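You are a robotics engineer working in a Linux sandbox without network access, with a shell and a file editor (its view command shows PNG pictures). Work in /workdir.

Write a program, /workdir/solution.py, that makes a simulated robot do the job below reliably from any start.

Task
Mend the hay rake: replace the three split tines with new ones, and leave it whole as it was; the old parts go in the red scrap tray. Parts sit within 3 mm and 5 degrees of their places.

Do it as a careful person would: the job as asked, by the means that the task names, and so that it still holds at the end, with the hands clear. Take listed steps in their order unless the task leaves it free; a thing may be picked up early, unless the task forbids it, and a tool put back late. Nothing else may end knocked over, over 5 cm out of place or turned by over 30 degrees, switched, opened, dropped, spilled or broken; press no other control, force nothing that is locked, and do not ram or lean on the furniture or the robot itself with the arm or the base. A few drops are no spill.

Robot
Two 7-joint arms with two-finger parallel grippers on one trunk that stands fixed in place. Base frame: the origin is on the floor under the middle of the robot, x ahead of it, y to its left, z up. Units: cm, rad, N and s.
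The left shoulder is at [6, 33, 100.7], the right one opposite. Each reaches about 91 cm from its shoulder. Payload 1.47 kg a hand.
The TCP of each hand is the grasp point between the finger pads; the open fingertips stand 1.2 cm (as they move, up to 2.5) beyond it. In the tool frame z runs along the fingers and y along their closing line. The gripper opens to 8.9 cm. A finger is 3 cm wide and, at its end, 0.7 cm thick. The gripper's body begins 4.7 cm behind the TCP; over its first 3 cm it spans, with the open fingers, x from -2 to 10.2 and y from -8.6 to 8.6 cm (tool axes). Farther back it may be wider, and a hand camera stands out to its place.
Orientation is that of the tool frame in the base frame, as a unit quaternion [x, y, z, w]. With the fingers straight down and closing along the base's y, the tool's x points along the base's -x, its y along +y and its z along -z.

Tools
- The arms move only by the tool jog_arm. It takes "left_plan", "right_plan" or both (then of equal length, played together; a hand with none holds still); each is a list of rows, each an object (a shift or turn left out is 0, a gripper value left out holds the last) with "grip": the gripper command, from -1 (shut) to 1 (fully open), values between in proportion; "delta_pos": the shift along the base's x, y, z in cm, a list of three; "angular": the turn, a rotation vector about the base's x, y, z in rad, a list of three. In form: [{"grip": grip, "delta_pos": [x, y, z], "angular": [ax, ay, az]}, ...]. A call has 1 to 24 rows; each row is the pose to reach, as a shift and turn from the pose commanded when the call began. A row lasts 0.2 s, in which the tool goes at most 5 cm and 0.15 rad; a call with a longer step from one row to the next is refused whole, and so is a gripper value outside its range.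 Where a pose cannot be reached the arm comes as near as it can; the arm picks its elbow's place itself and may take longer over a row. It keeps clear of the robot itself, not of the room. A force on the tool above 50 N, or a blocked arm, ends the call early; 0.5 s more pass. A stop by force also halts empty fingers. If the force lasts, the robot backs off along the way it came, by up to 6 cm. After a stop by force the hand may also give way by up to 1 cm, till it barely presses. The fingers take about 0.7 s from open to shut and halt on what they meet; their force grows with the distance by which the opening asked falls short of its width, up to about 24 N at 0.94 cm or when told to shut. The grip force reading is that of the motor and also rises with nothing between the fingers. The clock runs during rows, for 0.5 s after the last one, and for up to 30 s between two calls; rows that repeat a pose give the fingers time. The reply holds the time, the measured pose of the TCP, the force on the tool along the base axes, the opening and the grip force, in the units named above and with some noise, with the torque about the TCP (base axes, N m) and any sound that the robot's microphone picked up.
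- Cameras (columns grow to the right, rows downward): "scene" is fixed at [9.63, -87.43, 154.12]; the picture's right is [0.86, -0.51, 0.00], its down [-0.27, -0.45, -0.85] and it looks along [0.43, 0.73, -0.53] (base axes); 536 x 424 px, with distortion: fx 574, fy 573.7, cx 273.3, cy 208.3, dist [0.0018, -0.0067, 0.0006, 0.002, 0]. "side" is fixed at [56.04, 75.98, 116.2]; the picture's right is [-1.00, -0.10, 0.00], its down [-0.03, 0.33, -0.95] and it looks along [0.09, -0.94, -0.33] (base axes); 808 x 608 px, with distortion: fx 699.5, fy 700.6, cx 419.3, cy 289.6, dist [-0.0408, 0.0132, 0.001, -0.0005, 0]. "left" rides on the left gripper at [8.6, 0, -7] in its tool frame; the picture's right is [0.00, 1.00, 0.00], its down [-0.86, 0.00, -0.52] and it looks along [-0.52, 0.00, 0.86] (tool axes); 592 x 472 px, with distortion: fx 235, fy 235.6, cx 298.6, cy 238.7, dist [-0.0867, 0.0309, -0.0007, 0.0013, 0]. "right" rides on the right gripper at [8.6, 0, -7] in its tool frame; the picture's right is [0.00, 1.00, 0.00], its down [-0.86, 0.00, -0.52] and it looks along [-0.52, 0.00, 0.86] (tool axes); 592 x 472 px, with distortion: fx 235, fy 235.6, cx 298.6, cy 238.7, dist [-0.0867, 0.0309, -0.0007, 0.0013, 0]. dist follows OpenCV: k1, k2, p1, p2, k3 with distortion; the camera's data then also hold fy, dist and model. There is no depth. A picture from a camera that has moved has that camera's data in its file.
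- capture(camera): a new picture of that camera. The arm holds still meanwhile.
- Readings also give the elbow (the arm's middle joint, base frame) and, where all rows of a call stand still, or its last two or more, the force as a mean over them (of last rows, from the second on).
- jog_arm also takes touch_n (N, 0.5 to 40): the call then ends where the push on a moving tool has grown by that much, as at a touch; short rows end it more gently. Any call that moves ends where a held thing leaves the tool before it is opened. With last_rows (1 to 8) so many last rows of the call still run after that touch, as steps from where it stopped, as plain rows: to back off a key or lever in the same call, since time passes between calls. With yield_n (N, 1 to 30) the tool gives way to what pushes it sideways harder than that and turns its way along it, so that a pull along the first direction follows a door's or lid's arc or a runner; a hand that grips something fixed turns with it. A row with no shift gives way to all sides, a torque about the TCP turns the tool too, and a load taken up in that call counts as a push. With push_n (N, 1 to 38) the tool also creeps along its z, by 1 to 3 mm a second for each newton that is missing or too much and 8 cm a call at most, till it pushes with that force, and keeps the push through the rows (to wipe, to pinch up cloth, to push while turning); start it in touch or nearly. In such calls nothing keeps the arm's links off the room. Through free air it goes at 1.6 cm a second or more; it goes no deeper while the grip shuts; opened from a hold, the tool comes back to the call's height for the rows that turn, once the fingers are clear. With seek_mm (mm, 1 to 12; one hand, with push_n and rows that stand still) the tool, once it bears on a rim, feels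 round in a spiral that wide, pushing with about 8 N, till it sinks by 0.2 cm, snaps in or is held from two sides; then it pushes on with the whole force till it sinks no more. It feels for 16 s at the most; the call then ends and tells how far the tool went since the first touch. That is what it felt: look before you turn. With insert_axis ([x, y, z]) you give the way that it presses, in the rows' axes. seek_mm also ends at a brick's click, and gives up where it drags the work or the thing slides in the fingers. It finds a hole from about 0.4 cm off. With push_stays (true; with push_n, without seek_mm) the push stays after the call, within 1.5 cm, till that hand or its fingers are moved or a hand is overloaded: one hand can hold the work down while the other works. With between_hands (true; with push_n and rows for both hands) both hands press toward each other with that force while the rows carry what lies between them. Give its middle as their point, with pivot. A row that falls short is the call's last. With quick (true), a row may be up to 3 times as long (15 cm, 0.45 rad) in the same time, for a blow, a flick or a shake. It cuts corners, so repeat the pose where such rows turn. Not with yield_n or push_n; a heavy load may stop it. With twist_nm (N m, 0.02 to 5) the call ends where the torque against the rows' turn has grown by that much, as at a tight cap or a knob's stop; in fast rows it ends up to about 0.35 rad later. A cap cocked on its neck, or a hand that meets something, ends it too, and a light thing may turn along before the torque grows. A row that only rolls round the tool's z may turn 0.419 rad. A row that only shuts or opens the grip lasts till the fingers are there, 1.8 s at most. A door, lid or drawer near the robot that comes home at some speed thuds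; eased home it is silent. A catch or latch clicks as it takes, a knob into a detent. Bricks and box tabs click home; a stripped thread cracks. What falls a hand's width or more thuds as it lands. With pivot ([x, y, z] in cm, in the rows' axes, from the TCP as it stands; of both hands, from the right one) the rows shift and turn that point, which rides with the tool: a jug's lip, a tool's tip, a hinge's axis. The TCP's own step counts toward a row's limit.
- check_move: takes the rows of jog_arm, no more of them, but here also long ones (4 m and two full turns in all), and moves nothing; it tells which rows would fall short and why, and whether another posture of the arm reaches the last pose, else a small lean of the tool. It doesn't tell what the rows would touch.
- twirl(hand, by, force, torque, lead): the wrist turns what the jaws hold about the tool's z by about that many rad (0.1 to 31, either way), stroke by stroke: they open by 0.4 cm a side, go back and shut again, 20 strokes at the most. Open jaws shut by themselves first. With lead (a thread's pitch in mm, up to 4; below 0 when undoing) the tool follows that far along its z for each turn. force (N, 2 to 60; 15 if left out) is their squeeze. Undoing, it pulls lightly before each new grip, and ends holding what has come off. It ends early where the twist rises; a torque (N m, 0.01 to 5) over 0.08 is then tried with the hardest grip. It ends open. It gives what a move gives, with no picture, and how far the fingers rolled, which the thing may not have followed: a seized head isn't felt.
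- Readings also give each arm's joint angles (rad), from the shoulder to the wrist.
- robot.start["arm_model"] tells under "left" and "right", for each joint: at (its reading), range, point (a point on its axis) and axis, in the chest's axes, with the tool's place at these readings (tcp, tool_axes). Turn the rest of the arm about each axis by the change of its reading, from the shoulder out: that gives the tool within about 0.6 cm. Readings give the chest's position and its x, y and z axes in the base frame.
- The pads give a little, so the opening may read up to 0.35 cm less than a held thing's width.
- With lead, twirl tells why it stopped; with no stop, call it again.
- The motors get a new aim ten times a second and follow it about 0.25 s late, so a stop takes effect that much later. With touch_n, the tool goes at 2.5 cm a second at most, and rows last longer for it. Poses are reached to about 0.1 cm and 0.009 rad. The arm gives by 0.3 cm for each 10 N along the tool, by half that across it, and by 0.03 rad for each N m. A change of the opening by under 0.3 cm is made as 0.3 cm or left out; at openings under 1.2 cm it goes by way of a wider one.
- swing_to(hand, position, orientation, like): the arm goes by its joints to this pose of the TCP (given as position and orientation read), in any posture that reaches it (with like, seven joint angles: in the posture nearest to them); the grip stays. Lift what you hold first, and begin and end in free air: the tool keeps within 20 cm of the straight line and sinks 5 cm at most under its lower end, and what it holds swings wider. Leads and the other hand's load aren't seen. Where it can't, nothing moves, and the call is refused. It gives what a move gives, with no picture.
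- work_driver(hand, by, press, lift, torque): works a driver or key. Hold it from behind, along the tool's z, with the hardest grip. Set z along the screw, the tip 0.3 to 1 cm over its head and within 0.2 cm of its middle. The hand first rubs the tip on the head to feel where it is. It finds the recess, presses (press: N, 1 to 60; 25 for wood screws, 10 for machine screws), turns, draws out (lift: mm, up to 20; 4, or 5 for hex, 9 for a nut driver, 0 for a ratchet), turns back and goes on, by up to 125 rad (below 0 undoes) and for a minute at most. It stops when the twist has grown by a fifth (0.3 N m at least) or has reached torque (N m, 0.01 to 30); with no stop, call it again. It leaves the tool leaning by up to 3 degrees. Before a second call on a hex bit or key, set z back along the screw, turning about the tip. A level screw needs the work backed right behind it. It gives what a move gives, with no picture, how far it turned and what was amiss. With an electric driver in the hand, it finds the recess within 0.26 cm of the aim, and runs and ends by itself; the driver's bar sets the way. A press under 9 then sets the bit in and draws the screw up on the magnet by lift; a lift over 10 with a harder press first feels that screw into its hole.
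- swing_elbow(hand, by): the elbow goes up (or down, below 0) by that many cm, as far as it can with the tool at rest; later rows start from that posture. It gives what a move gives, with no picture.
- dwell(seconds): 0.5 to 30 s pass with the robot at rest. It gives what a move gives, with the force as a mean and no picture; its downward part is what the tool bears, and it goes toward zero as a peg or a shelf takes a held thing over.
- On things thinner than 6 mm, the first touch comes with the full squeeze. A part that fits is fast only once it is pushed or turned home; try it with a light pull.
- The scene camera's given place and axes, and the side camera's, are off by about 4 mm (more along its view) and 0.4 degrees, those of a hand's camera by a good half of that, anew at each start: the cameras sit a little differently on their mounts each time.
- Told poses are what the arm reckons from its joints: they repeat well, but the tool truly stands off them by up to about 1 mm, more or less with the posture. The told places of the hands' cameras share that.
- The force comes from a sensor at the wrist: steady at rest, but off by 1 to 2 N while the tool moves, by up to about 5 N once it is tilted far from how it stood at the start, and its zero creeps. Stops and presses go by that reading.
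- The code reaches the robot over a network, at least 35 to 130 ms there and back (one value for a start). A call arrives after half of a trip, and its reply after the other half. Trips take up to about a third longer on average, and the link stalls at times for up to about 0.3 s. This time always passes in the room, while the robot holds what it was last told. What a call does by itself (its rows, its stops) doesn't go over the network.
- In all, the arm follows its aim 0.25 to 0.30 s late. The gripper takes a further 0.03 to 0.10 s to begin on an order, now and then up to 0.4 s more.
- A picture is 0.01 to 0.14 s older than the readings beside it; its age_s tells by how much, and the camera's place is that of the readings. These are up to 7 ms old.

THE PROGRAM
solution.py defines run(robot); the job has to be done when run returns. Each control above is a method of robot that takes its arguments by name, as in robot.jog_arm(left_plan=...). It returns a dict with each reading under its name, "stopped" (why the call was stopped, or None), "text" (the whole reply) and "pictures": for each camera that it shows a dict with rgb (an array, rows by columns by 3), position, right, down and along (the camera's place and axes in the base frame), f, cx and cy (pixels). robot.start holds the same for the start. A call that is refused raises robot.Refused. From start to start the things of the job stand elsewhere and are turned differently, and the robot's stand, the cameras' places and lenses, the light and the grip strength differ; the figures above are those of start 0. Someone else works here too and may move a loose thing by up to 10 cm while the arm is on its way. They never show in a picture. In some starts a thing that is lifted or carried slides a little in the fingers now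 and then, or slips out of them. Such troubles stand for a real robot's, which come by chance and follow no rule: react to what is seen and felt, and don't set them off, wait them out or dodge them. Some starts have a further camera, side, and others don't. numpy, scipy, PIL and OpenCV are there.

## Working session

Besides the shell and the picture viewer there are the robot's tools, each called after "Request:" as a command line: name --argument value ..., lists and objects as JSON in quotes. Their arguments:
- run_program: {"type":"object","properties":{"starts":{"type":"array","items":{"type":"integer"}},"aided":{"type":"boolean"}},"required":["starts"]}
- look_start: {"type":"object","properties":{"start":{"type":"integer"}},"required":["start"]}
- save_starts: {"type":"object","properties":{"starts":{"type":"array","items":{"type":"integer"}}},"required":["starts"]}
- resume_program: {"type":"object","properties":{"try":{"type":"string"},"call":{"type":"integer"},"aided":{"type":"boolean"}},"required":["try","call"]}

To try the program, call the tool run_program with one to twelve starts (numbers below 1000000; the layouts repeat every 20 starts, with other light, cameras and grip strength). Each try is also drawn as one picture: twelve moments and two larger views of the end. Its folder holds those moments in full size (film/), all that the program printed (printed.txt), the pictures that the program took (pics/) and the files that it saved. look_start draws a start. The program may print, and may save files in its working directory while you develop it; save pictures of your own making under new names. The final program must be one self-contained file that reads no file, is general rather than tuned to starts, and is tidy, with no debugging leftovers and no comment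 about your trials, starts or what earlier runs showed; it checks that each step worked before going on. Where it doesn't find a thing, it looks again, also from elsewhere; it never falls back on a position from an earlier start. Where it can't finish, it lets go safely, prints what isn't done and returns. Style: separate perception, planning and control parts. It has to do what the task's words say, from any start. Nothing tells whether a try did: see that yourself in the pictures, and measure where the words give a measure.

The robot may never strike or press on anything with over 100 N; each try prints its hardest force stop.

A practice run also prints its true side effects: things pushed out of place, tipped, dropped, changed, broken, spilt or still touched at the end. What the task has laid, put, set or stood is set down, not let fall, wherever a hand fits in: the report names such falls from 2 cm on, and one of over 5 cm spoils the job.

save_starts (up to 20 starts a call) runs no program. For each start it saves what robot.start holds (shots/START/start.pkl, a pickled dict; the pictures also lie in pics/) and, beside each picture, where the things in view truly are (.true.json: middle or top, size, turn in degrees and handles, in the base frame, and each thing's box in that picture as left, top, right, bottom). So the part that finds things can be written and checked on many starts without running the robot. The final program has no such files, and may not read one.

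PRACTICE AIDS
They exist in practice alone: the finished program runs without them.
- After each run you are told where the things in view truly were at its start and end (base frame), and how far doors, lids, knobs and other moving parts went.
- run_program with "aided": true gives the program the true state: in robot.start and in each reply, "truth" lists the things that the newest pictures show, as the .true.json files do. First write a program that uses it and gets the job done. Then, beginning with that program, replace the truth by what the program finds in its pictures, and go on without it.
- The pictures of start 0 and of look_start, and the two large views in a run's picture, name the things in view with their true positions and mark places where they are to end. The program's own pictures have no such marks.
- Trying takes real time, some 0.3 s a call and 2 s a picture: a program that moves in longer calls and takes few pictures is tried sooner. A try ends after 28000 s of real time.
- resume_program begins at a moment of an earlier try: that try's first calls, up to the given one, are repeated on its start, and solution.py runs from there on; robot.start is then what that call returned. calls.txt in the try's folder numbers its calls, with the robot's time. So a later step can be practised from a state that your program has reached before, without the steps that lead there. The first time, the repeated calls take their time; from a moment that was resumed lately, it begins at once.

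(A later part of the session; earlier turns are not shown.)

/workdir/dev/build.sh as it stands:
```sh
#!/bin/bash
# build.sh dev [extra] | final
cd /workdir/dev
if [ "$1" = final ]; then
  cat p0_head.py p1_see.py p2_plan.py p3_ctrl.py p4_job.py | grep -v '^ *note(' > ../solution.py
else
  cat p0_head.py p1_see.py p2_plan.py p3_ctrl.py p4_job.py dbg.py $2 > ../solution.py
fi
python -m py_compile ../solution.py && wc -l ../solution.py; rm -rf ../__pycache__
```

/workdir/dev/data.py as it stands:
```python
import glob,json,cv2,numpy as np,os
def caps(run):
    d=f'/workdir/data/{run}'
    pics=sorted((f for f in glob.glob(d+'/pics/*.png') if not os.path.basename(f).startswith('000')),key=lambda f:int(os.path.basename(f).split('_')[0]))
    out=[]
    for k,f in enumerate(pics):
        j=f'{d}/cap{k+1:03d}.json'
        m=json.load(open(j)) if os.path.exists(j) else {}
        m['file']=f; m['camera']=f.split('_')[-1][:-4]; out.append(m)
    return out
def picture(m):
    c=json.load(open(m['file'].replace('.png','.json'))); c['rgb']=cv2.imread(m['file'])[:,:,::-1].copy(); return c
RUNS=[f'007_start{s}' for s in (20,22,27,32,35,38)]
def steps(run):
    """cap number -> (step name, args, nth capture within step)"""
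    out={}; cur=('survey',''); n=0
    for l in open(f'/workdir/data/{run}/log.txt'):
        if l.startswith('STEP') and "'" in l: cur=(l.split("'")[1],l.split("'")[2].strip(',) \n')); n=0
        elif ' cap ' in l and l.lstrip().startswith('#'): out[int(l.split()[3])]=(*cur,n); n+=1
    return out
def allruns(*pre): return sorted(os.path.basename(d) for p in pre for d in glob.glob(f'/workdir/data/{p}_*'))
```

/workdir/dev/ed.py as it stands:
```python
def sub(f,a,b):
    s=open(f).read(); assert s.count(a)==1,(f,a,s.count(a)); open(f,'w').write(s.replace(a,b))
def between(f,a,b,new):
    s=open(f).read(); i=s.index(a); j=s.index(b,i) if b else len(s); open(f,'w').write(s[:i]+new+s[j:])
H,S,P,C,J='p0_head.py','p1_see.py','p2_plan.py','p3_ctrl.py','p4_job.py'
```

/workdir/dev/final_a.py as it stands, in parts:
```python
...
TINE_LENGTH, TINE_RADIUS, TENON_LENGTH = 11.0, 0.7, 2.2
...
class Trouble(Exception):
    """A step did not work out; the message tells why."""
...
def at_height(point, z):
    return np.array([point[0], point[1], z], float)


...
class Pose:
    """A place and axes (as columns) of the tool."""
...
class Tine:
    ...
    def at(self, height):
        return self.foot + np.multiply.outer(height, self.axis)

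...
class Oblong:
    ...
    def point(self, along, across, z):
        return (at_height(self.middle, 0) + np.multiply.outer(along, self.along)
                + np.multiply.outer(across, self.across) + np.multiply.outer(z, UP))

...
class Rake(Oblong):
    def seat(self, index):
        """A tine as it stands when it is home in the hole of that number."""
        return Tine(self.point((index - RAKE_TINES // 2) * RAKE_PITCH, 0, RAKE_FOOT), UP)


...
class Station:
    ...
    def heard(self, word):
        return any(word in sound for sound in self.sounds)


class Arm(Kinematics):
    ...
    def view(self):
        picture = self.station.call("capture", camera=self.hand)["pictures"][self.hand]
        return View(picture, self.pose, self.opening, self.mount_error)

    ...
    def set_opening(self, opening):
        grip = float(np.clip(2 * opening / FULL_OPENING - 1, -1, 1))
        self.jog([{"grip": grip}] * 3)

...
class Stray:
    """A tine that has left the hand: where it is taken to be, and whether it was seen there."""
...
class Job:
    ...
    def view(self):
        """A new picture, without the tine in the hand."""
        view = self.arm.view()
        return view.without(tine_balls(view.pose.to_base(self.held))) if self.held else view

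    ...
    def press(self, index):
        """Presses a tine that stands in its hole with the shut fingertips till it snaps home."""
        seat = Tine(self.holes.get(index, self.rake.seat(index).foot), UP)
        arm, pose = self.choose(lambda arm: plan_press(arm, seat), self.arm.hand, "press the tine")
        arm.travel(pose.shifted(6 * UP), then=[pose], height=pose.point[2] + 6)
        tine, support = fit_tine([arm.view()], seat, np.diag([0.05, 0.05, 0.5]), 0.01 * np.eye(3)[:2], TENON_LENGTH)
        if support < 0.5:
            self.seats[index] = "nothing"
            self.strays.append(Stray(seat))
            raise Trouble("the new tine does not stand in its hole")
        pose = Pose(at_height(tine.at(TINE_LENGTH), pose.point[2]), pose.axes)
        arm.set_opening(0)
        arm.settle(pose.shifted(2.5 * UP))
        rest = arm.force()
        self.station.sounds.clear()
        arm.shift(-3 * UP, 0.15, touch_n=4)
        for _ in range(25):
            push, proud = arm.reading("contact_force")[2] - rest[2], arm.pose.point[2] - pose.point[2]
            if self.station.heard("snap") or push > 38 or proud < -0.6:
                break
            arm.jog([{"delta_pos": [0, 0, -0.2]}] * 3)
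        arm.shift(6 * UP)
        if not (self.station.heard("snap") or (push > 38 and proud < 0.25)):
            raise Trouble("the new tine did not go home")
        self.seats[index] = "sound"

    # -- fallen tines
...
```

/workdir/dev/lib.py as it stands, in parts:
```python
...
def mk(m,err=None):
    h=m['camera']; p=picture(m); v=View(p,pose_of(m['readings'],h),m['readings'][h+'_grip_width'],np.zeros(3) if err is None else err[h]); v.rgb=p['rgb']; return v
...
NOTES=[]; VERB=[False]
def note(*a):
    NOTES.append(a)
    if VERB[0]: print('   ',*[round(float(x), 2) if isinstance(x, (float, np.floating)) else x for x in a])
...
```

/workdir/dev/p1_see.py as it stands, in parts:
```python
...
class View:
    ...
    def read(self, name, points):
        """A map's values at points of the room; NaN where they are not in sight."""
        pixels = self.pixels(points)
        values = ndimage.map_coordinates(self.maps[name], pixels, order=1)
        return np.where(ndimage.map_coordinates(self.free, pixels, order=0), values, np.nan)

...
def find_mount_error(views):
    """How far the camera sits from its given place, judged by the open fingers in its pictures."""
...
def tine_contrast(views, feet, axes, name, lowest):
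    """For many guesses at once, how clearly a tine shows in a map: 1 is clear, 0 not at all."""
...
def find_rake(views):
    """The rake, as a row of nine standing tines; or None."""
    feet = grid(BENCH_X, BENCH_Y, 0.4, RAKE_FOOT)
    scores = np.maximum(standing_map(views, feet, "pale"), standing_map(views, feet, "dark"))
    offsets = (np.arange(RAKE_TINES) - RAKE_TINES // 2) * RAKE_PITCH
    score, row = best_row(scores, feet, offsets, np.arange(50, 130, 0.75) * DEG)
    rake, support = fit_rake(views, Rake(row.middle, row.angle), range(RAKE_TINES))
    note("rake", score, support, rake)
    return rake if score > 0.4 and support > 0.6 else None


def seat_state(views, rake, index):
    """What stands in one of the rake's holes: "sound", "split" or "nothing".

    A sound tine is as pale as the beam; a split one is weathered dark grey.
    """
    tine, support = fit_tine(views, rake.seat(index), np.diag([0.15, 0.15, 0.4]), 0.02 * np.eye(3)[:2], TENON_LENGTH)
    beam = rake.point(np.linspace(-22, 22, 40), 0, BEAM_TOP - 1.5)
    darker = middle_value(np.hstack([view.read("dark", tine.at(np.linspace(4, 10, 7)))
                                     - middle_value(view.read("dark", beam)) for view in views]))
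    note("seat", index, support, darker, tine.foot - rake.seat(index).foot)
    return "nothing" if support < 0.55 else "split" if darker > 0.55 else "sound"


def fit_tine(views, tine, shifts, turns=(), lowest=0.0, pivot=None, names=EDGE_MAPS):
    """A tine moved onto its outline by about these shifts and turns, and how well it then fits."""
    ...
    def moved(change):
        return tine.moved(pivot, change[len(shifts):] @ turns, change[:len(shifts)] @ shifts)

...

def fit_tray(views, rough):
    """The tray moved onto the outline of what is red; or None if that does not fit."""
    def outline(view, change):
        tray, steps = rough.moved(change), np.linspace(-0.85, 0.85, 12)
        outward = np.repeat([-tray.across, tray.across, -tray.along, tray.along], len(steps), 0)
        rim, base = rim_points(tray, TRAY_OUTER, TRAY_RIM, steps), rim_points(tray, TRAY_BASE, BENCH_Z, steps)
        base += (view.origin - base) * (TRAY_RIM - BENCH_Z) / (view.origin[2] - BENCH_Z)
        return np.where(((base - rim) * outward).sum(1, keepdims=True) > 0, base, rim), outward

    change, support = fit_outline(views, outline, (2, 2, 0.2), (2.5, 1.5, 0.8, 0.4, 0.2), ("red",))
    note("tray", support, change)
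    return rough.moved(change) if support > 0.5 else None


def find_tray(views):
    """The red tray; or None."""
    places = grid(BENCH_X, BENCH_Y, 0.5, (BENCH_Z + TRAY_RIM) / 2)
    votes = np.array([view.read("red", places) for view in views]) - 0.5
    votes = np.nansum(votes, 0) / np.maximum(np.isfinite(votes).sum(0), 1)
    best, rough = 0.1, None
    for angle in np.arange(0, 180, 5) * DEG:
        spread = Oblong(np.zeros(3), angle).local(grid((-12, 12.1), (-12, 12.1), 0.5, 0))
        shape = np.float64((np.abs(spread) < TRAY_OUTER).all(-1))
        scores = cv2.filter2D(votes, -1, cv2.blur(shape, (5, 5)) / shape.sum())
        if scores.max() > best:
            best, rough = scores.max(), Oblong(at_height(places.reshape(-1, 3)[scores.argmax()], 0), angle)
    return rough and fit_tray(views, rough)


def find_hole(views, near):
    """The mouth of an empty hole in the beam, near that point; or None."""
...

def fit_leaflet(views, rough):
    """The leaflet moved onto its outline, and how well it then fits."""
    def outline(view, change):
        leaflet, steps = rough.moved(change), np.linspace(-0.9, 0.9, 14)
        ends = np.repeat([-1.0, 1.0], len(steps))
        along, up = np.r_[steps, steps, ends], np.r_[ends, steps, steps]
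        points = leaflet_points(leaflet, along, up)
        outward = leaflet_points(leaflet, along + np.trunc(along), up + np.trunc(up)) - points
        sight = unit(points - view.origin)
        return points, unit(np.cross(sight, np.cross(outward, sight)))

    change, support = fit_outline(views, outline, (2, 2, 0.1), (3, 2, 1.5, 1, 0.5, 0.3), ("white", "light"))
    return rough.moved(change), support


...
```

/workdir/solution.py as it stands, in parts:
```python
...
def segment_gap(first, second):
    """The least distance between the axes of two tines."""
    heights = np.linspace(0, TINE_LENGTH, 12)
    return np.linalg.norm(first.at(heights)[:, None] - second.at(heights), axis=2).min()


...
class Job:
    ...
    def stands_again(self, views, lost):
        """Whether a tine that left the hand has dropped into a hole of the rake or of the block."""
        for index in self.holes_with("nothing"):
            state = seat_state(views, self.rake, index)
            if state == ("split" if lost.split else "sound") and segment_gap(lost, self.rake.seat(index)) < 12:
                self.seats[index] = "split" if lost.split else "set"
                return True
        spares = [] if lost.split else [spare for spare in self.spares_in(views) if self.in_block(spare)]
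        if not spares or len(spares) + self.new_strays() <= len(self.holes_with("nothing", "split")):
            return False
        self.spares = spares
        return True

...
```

View /workdir/view/m.png

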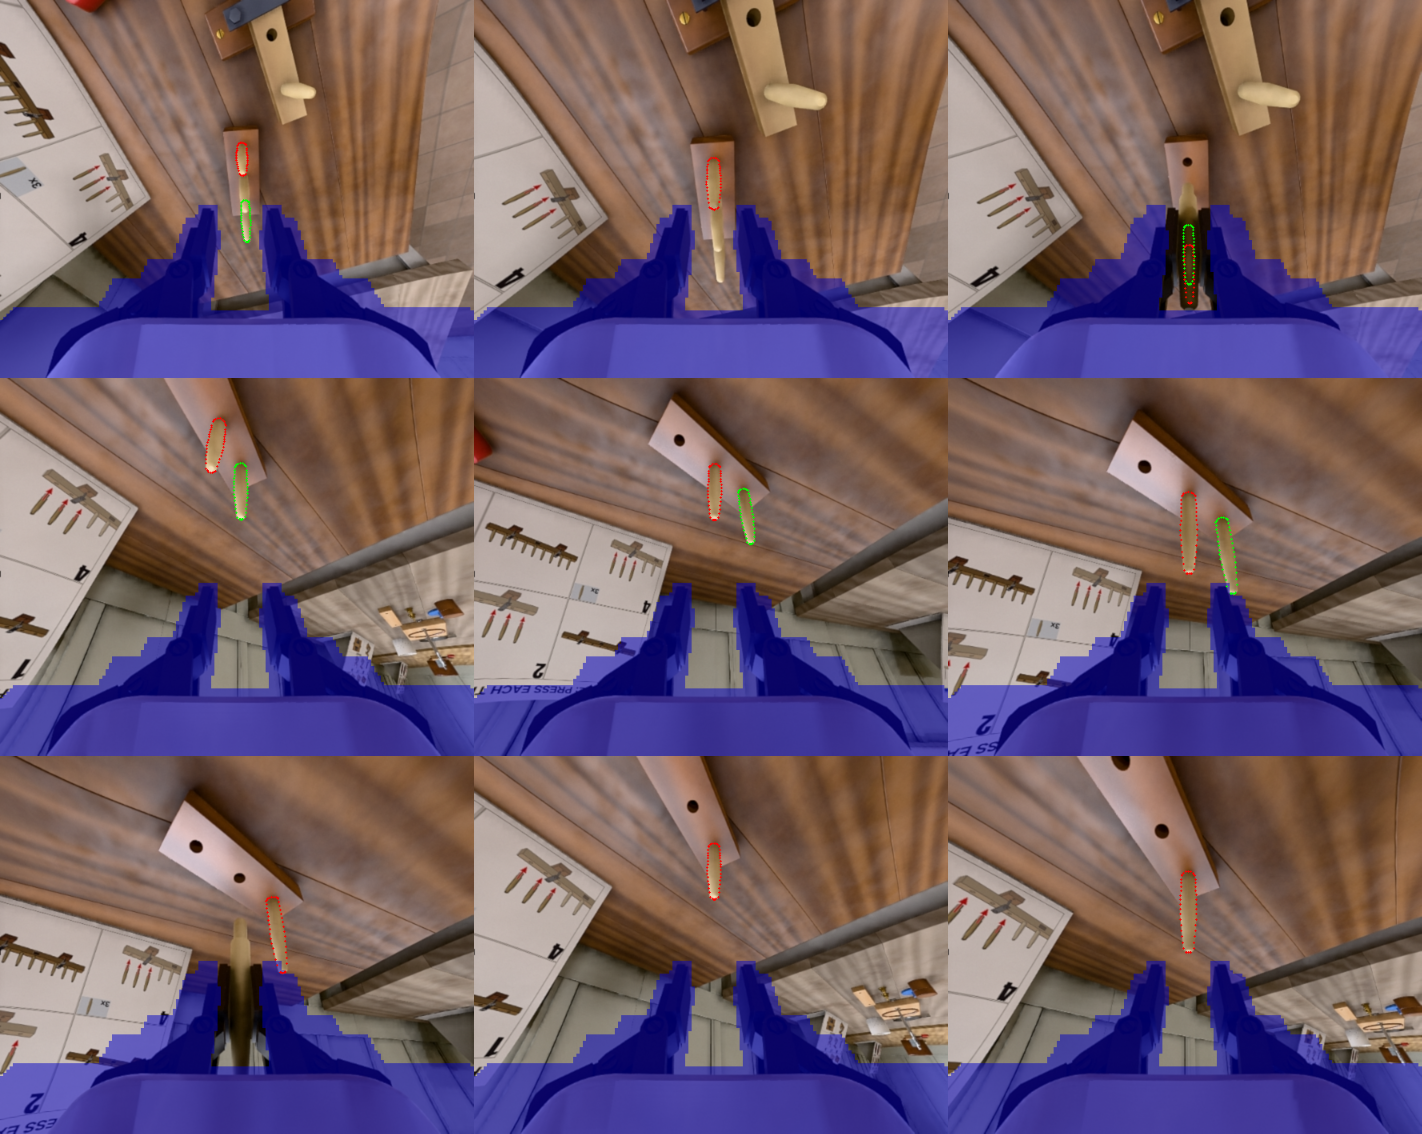

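```bash
cd /workdir/dev && PYTHONPATH=. python - <<'E'
from ed import *
sub(J,'''        tine, support = fit_tine([arm.view()], seat, np.diag([0.05, 0.05, 0.5]), 0.01 * np.eye(3)[:2], TENON_LENGTH)
        note("standing", support, tine.foot - seat.foot, tine.axis)
        if support < 0.5:
            self.seats[index] = "nothing"
            self.strays.append(Stray(seat))
            raise Trouble("the new tine does not stand in its hole")
        pose = Pose(at_height(tine.at(TINE_LENGTH), pose.point[2]), pose.axes)
        arm.set_opening(0)
''','''        tine = find_standing([arm.view()], seat)
        if not (tine and self.push_home(Pose(at_height(tine.at(TINE_LENGTH), pose.point[2]), pose.axes))):
            self.seats[index] = "nothing"                   # till it has been looked at from all round
            self.strays.append(Stray(seat))
            raise Trouble("the new tine did not go home" if tine else "the new tine does not stand in its hole")
        self.seats[index] = "sound"

    def push_home(self, pose):
        """Pushes down toward a pose with growing force; returns whether the tine under it went home."""
        arm = self.arm
        arm.set_opening(0)
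''')
sub(J,'''        if not (self.station.heard("snap") or (push > 38 and proud < 0.25)):
            raise Trouble("the new tine did not go home")
        self.seats[index] = "sound"
''','''        return self.station.heard("snap") or (push > 38 and proud < 0.25)
''')
sub(S,'''def fit_leaflet(views, rough):''','''def find_standing(views, seat):
    """A new tine as it stands in that seat, from above; or None.

    Little of its outline may show against the beam, so it also counts that it hides the hole.
    """
    tine, support = fit_tine(views, seat, np.diag([0.05, 0.05, 0.5]), 0.01 * np.eye(3)[:2], TENON_LENGTH)
    note("standing", support, tine.foot - seat.foot, tine.axis)
    return tine if support > (0.3 if find_hole(views, seat.foot) is None else 0.6) else None


def fit_leaflet(views, rough):''')
sub(S,'''score > 0.4 and support > 0.6 else None''','''score > 0.4 and support > 0.45 else None''')
sub(S,'''def fit_tray(views, rough):
    """The tray moved onto the outline of what is red; or None if that does not fit."""''','''def fit_tray(views, rough, needed=0.5):
    """The tray moved onto the outline of what is red; None unless the needed share of it fits."""''')
sub(S,'''    return rough.moved(change) if support > 0.5 else None''','''    return rough.moved(change) if support > needed else None''')
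sub(S,'''    return rough and fit_tray(views, rough)''','''    return rough and fit_tray(views, rough, 0.3)''')
sub(S,'''    note("seat", index, support, darker, tine.foot - rake.seat(index).foot)
    return "nothing" if support < 0.55 else "split" if darker > 0.55 else "sound"''','''    contrast = max(tine_contrast(views, tine.foot[None], tine.axis, name, TENON_LENGTH)[0] for name in ("pale", "dark"))
    note("seat", index, support, contrast, darker, tine.foot - rake.seat(index).foot)
    if support + max(0.0, contrast - 0.25) < 0.55:
        return "nothing"
    return "split" if darker > 0.55 else "sound"''')
E
./build.sh final; python lint.py
export OMP_NUM_THREADS=1 OPENBLAS_NUM_THREADS=1; cat > t48.py <<'E'
from lib import *
# seat_state against the truth, in the pictures of searches
rows=[]
for run in allruns('013','015','016'):
    try: C=caps(run); St=steps(run)
    except Exception as e: continue
    if not C or 'readings' not in C[0] or not C[1].get('truth'): continue
    err={'left':find_mount_error([mk(C[0])]),'right':find_mount_error([mk(C[3])])}
    rake=None
    for k,(name,arg,n) in St.items():
        if name=='search' and n==3:
            rake=rake or find_rake([mk(C[j],err) for j in (1,2,4,5)])
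            ms=C[k-4:k]; V=[mk(m,err) for m in ms]; T=[t for m in ms for t in m['truth'] if t['name'].endswith(' tine')]
            for i in (2,3,7):
                tr=[t['name'] for t in T if np.linalg.norm(t['centre']-rake.seat(i).middle)<1.5]
                NOTES.clear(); s=seat_state(V,rake,i)
                rows.append((run,k,i,tr[0] if tr else 'nothing',s,*[round(float(x),2) for x in NOTES[-1][2:5]]))
from collections import Counter
print(Counter((r[3],r[4]) for r in rows))
a=np.array([r[5:7] for r in rows if r[3]=='nothing']); print(np.percentile(a,[50,95,99,100],axis=0).T)
for r in rows:
    if (r[3],r[4]) not in (('nothing','nothing'),('ash tine','sound'),('split tine','split')): print(r)
E
python t48.py
```

```text
1835 ../solution.py
long fn gather 35
undefined set()
Counter({('nothing', 'nothing'): 178, ('ash tine', 'sound'): 74, ('nothing', 'sound'): 14, ('ash tine', 'nothing'): 4})
[[ 0.38  0.58  0.65  0.75]
 [-0.04  0.15  0.34  0.39]]
('013_start101', 25, 2, 'nothing', 'sound', 0.59, 0.34, -0.1)
('013_start101', 37, 2, 'nothing', 'sound', 0.58, 0.34, -0.09)
('013_start101', 37, 3, 'nothing', 'sound', 0.57, 0.04, nan)
('013_start101', 51, 2, 'nothing', 'sound', 0.63, 0.33, -0.12)
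('013_start101', 63, 2, 'nothing', 'sound', 0.59, 0.31, nan)
('013_start101', 63, 3, 'nothing', 'sound', 0.69, 0.0, nan)
('013_start101', 121, 2, 'nothing', 'sound', 0.75, 0.06, nan)
('013_start104', 81, 3, 'ash tine', 'nothing', 0.0, 0.0, nan)
('013_start104', 94, 2, 'nothing', 'sound', 0.61, -0.11, 0.36)
('013_start108', 122, 7, 'ash tine', 'nothing', 0.42, 0.23, -0.15)
('013_start113', 25, 2, 'nothing', 'sound', 0.57, 0.13, -0.1)
('013_start113', 25, 3, 'nothing', 'sound', 0.62, 0.0, nan)
('013_start113', 54, 2, 'nothing', 'sound', 0.58, 0.08, -0.14)
('013_start113', 64, 2, 'nothing', 'sound', 0.63, 0.3, nan)
('013_start115', 104, 2, 'nothing', 'sound', 0.5, 0.38, -0.0)
('013_start115', 111, 7, 'ash tine', 'nothing', 0.35, 0.21, 0.11)
('013_start115', 117, 7, 'ash tine', 'nothing', 0.34, 0.23, 0.07)
('013_start117', 66, 2, 'nothing', 'sound', 0.65, -0.06, 0.11)
```

```bash
cd /workdir/dev && export OMP_NUM_THREADS=1 OPENBLAS_NUM_THREADS=1; python - <<'E'
s=open('t48.py').read()
s=s.replace("""                rows.append((run,k,i,tr[0] if tr else 'nothing',s,*[round(float(x),2) for x in NOTES[-1][2:5]]))""",
"""                nn=NOTES[-1]; h=find_hole(V,rake.seat(i).foot) is not None
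                rows.append((run,k,i,tr[0] if tr else 'nothing',s,*[round(float(x),2) for x in nn[2:5]],h,*[round(float(x),2) for x in NOTES[-1][1:3]],round(float(np.linalg.norm((V[0].pose.point-rake.seat(i).foot)[:2]))),round(V[0].pose.point[2])))""")
s+="""
print(Counter((r[3],r[8],r[11]<18) for r in rows))
for r in rows:
    if r[3]=='nothing' and not r[8] and r[11]<18: print(r)
for kind in('nothing','ash tine'):
    a=np.array([r[5:7]+r[9:11] for r in rows if r[3]==kind and r[11]<18]); print(kind,np.percentile(a,[0,5,50,95,100],axis=0).T)
"""
open('t48.py','w').write(s)
E
python t48.py
```

```text
Counter({('nothing', 'nothing'): 178, ('ash tine', 'sound'): 74, ('nothing', 'sound'): 14, ('ash tine', 'nothing'): 4})
[[ 0.38  0.58  0.65  0.75]
 [-0.04  0.15  0.34  0.39]]
('013_start101', 25, 2, 'nothing', 'sound', 0.59, 0.34, -0.1, True, 0.94, 0.89, 22, 99)
('013_start101', 37, 2, 'nothing', 'sound', 0.58, 0.34, -0.09, True, 0.94, 0.9, 22, 99)
('013_start101', 37, 3, 'nothing', 'sound', 0.57, 0.04, nan, True, 0.9, 0.85, 27, 99)
('013_start101', 51, 2, 'nothing', 'sound', 0.63, 0.33, -0.12, True, 0.94, 0.9, 22, 99)
('013_start101', 63, 2, 'nothing', 'sound', 0.59, 0.31, nan, True, 0.93, 0.88, 22, 99)
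('013_start101', 63, 3, 'nothing', 'sound', 0.69, 0.0, nan, True, 0.88, 0.81, 27, 99)
('013_start101', 121, 2, 'nothing', 'sound', 0.75, 0.06, nan, True, 0.93, 0.87, 25, 99)
('013_start104', 81, 3, 'ash tine', 'nothing', 0.0, 0.0, nan, False, 0.11, 0.0, 31, 99)
('013_start104', 94, 2, 'nothing', 'sound', 0.61, -0.11, 0.36, True, 0.8, 0.86, 31, 99)
('013_start108', 122, 7, 'ash tine', 'nothing', 0.42, 0.23, -0.15, False, 0.32, 0.39, 28, 99)
('013_start113', 25, 2, 'nothing', 'sound', 0.57, 0.13, -0.1, True, 0.93, 0.88, 22, 99)
('013_start113', 25, 3, 'nothing', 'sound', 0.62, 0.0, nan, True, 0.82, 0.7, 27, 99)
('013_start113', 54, 2, 'nothing', 'sound', 0.58, 0.08, -0.14, True, 0.94, 0.89, 22, 99)
('013_start113', 64, 2, 'nothing', 'sound', 0.63, 0.3, nan, True, 0.93, 0.88, 22, 99)
('013_start115', 104, 2, 'nothing', 'sound', 0.5, 0.38, -0.0, False, 0.03, 0.28, 42, 99)
('013_start115', 111, 7, 'ash tine', 'nothing', 0.35, 0.21, 0.11, False, 0.26, 0.43, 40, 99)
('013_start115', 117, 7, 'ash tine', 'nothing', 0.34, 0.23, 0.07, False, 0.24, 0.4, 39, 99)
('013_start117', 66, 2, 'nothing', 'sound', 0.65, -0.06, 0.11, True, 0.8, 0.92, 39, 99)
Counter({('nothing', True, False): 88, ('nothing', True, True): 76, ('ash tine', False, True): 47, ('ash tine', False, False): 31, ('nothing', False, False): 28})
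nothing [[ 0.25  0.28  0.37  0.46  0.49]
 [-0.19 -0.16 -0.06  0.08  0.21]
 [ 0.72  0.94  0.97  0.97  0.97]
 [ 0.63  0.69  0.93  0.96  0.96]]
ash tine [[0.75 0.75 0.85 0.93 0.97]
 [0.45 0.47 0.7  0.79 0.82]
 [0.06 0.08 0.16 0.29 0.32]
 [0.08 0.1  0.22 0.36 0.47]]
```

```bash
cd /workdir/dev && PYTHONPATH=. python - <<'E'
from ed import *
sub(J,'''            state = seat_state(views, self.rake, index)
            if state == ("split" if lost.split else "sound") and segment_gap(lost, self.rake.seat(index)) < 12:
''','''            seat, state = self.rake.seat(index), seat_state(views, self.rake, index)
            filled = state == "split" if lost.split else state == "sound" and find_hole(views, seat.foot) is None
            if filled and segment_gap(lost, seat) < 12:
''')
E
./build.sh final; python lint.py; cp ../solution.py final_b.py; rm -rf ../runs/01[67]_*
```

```text
1836 ../solution.py
long fn gather 35
undefined set()
```

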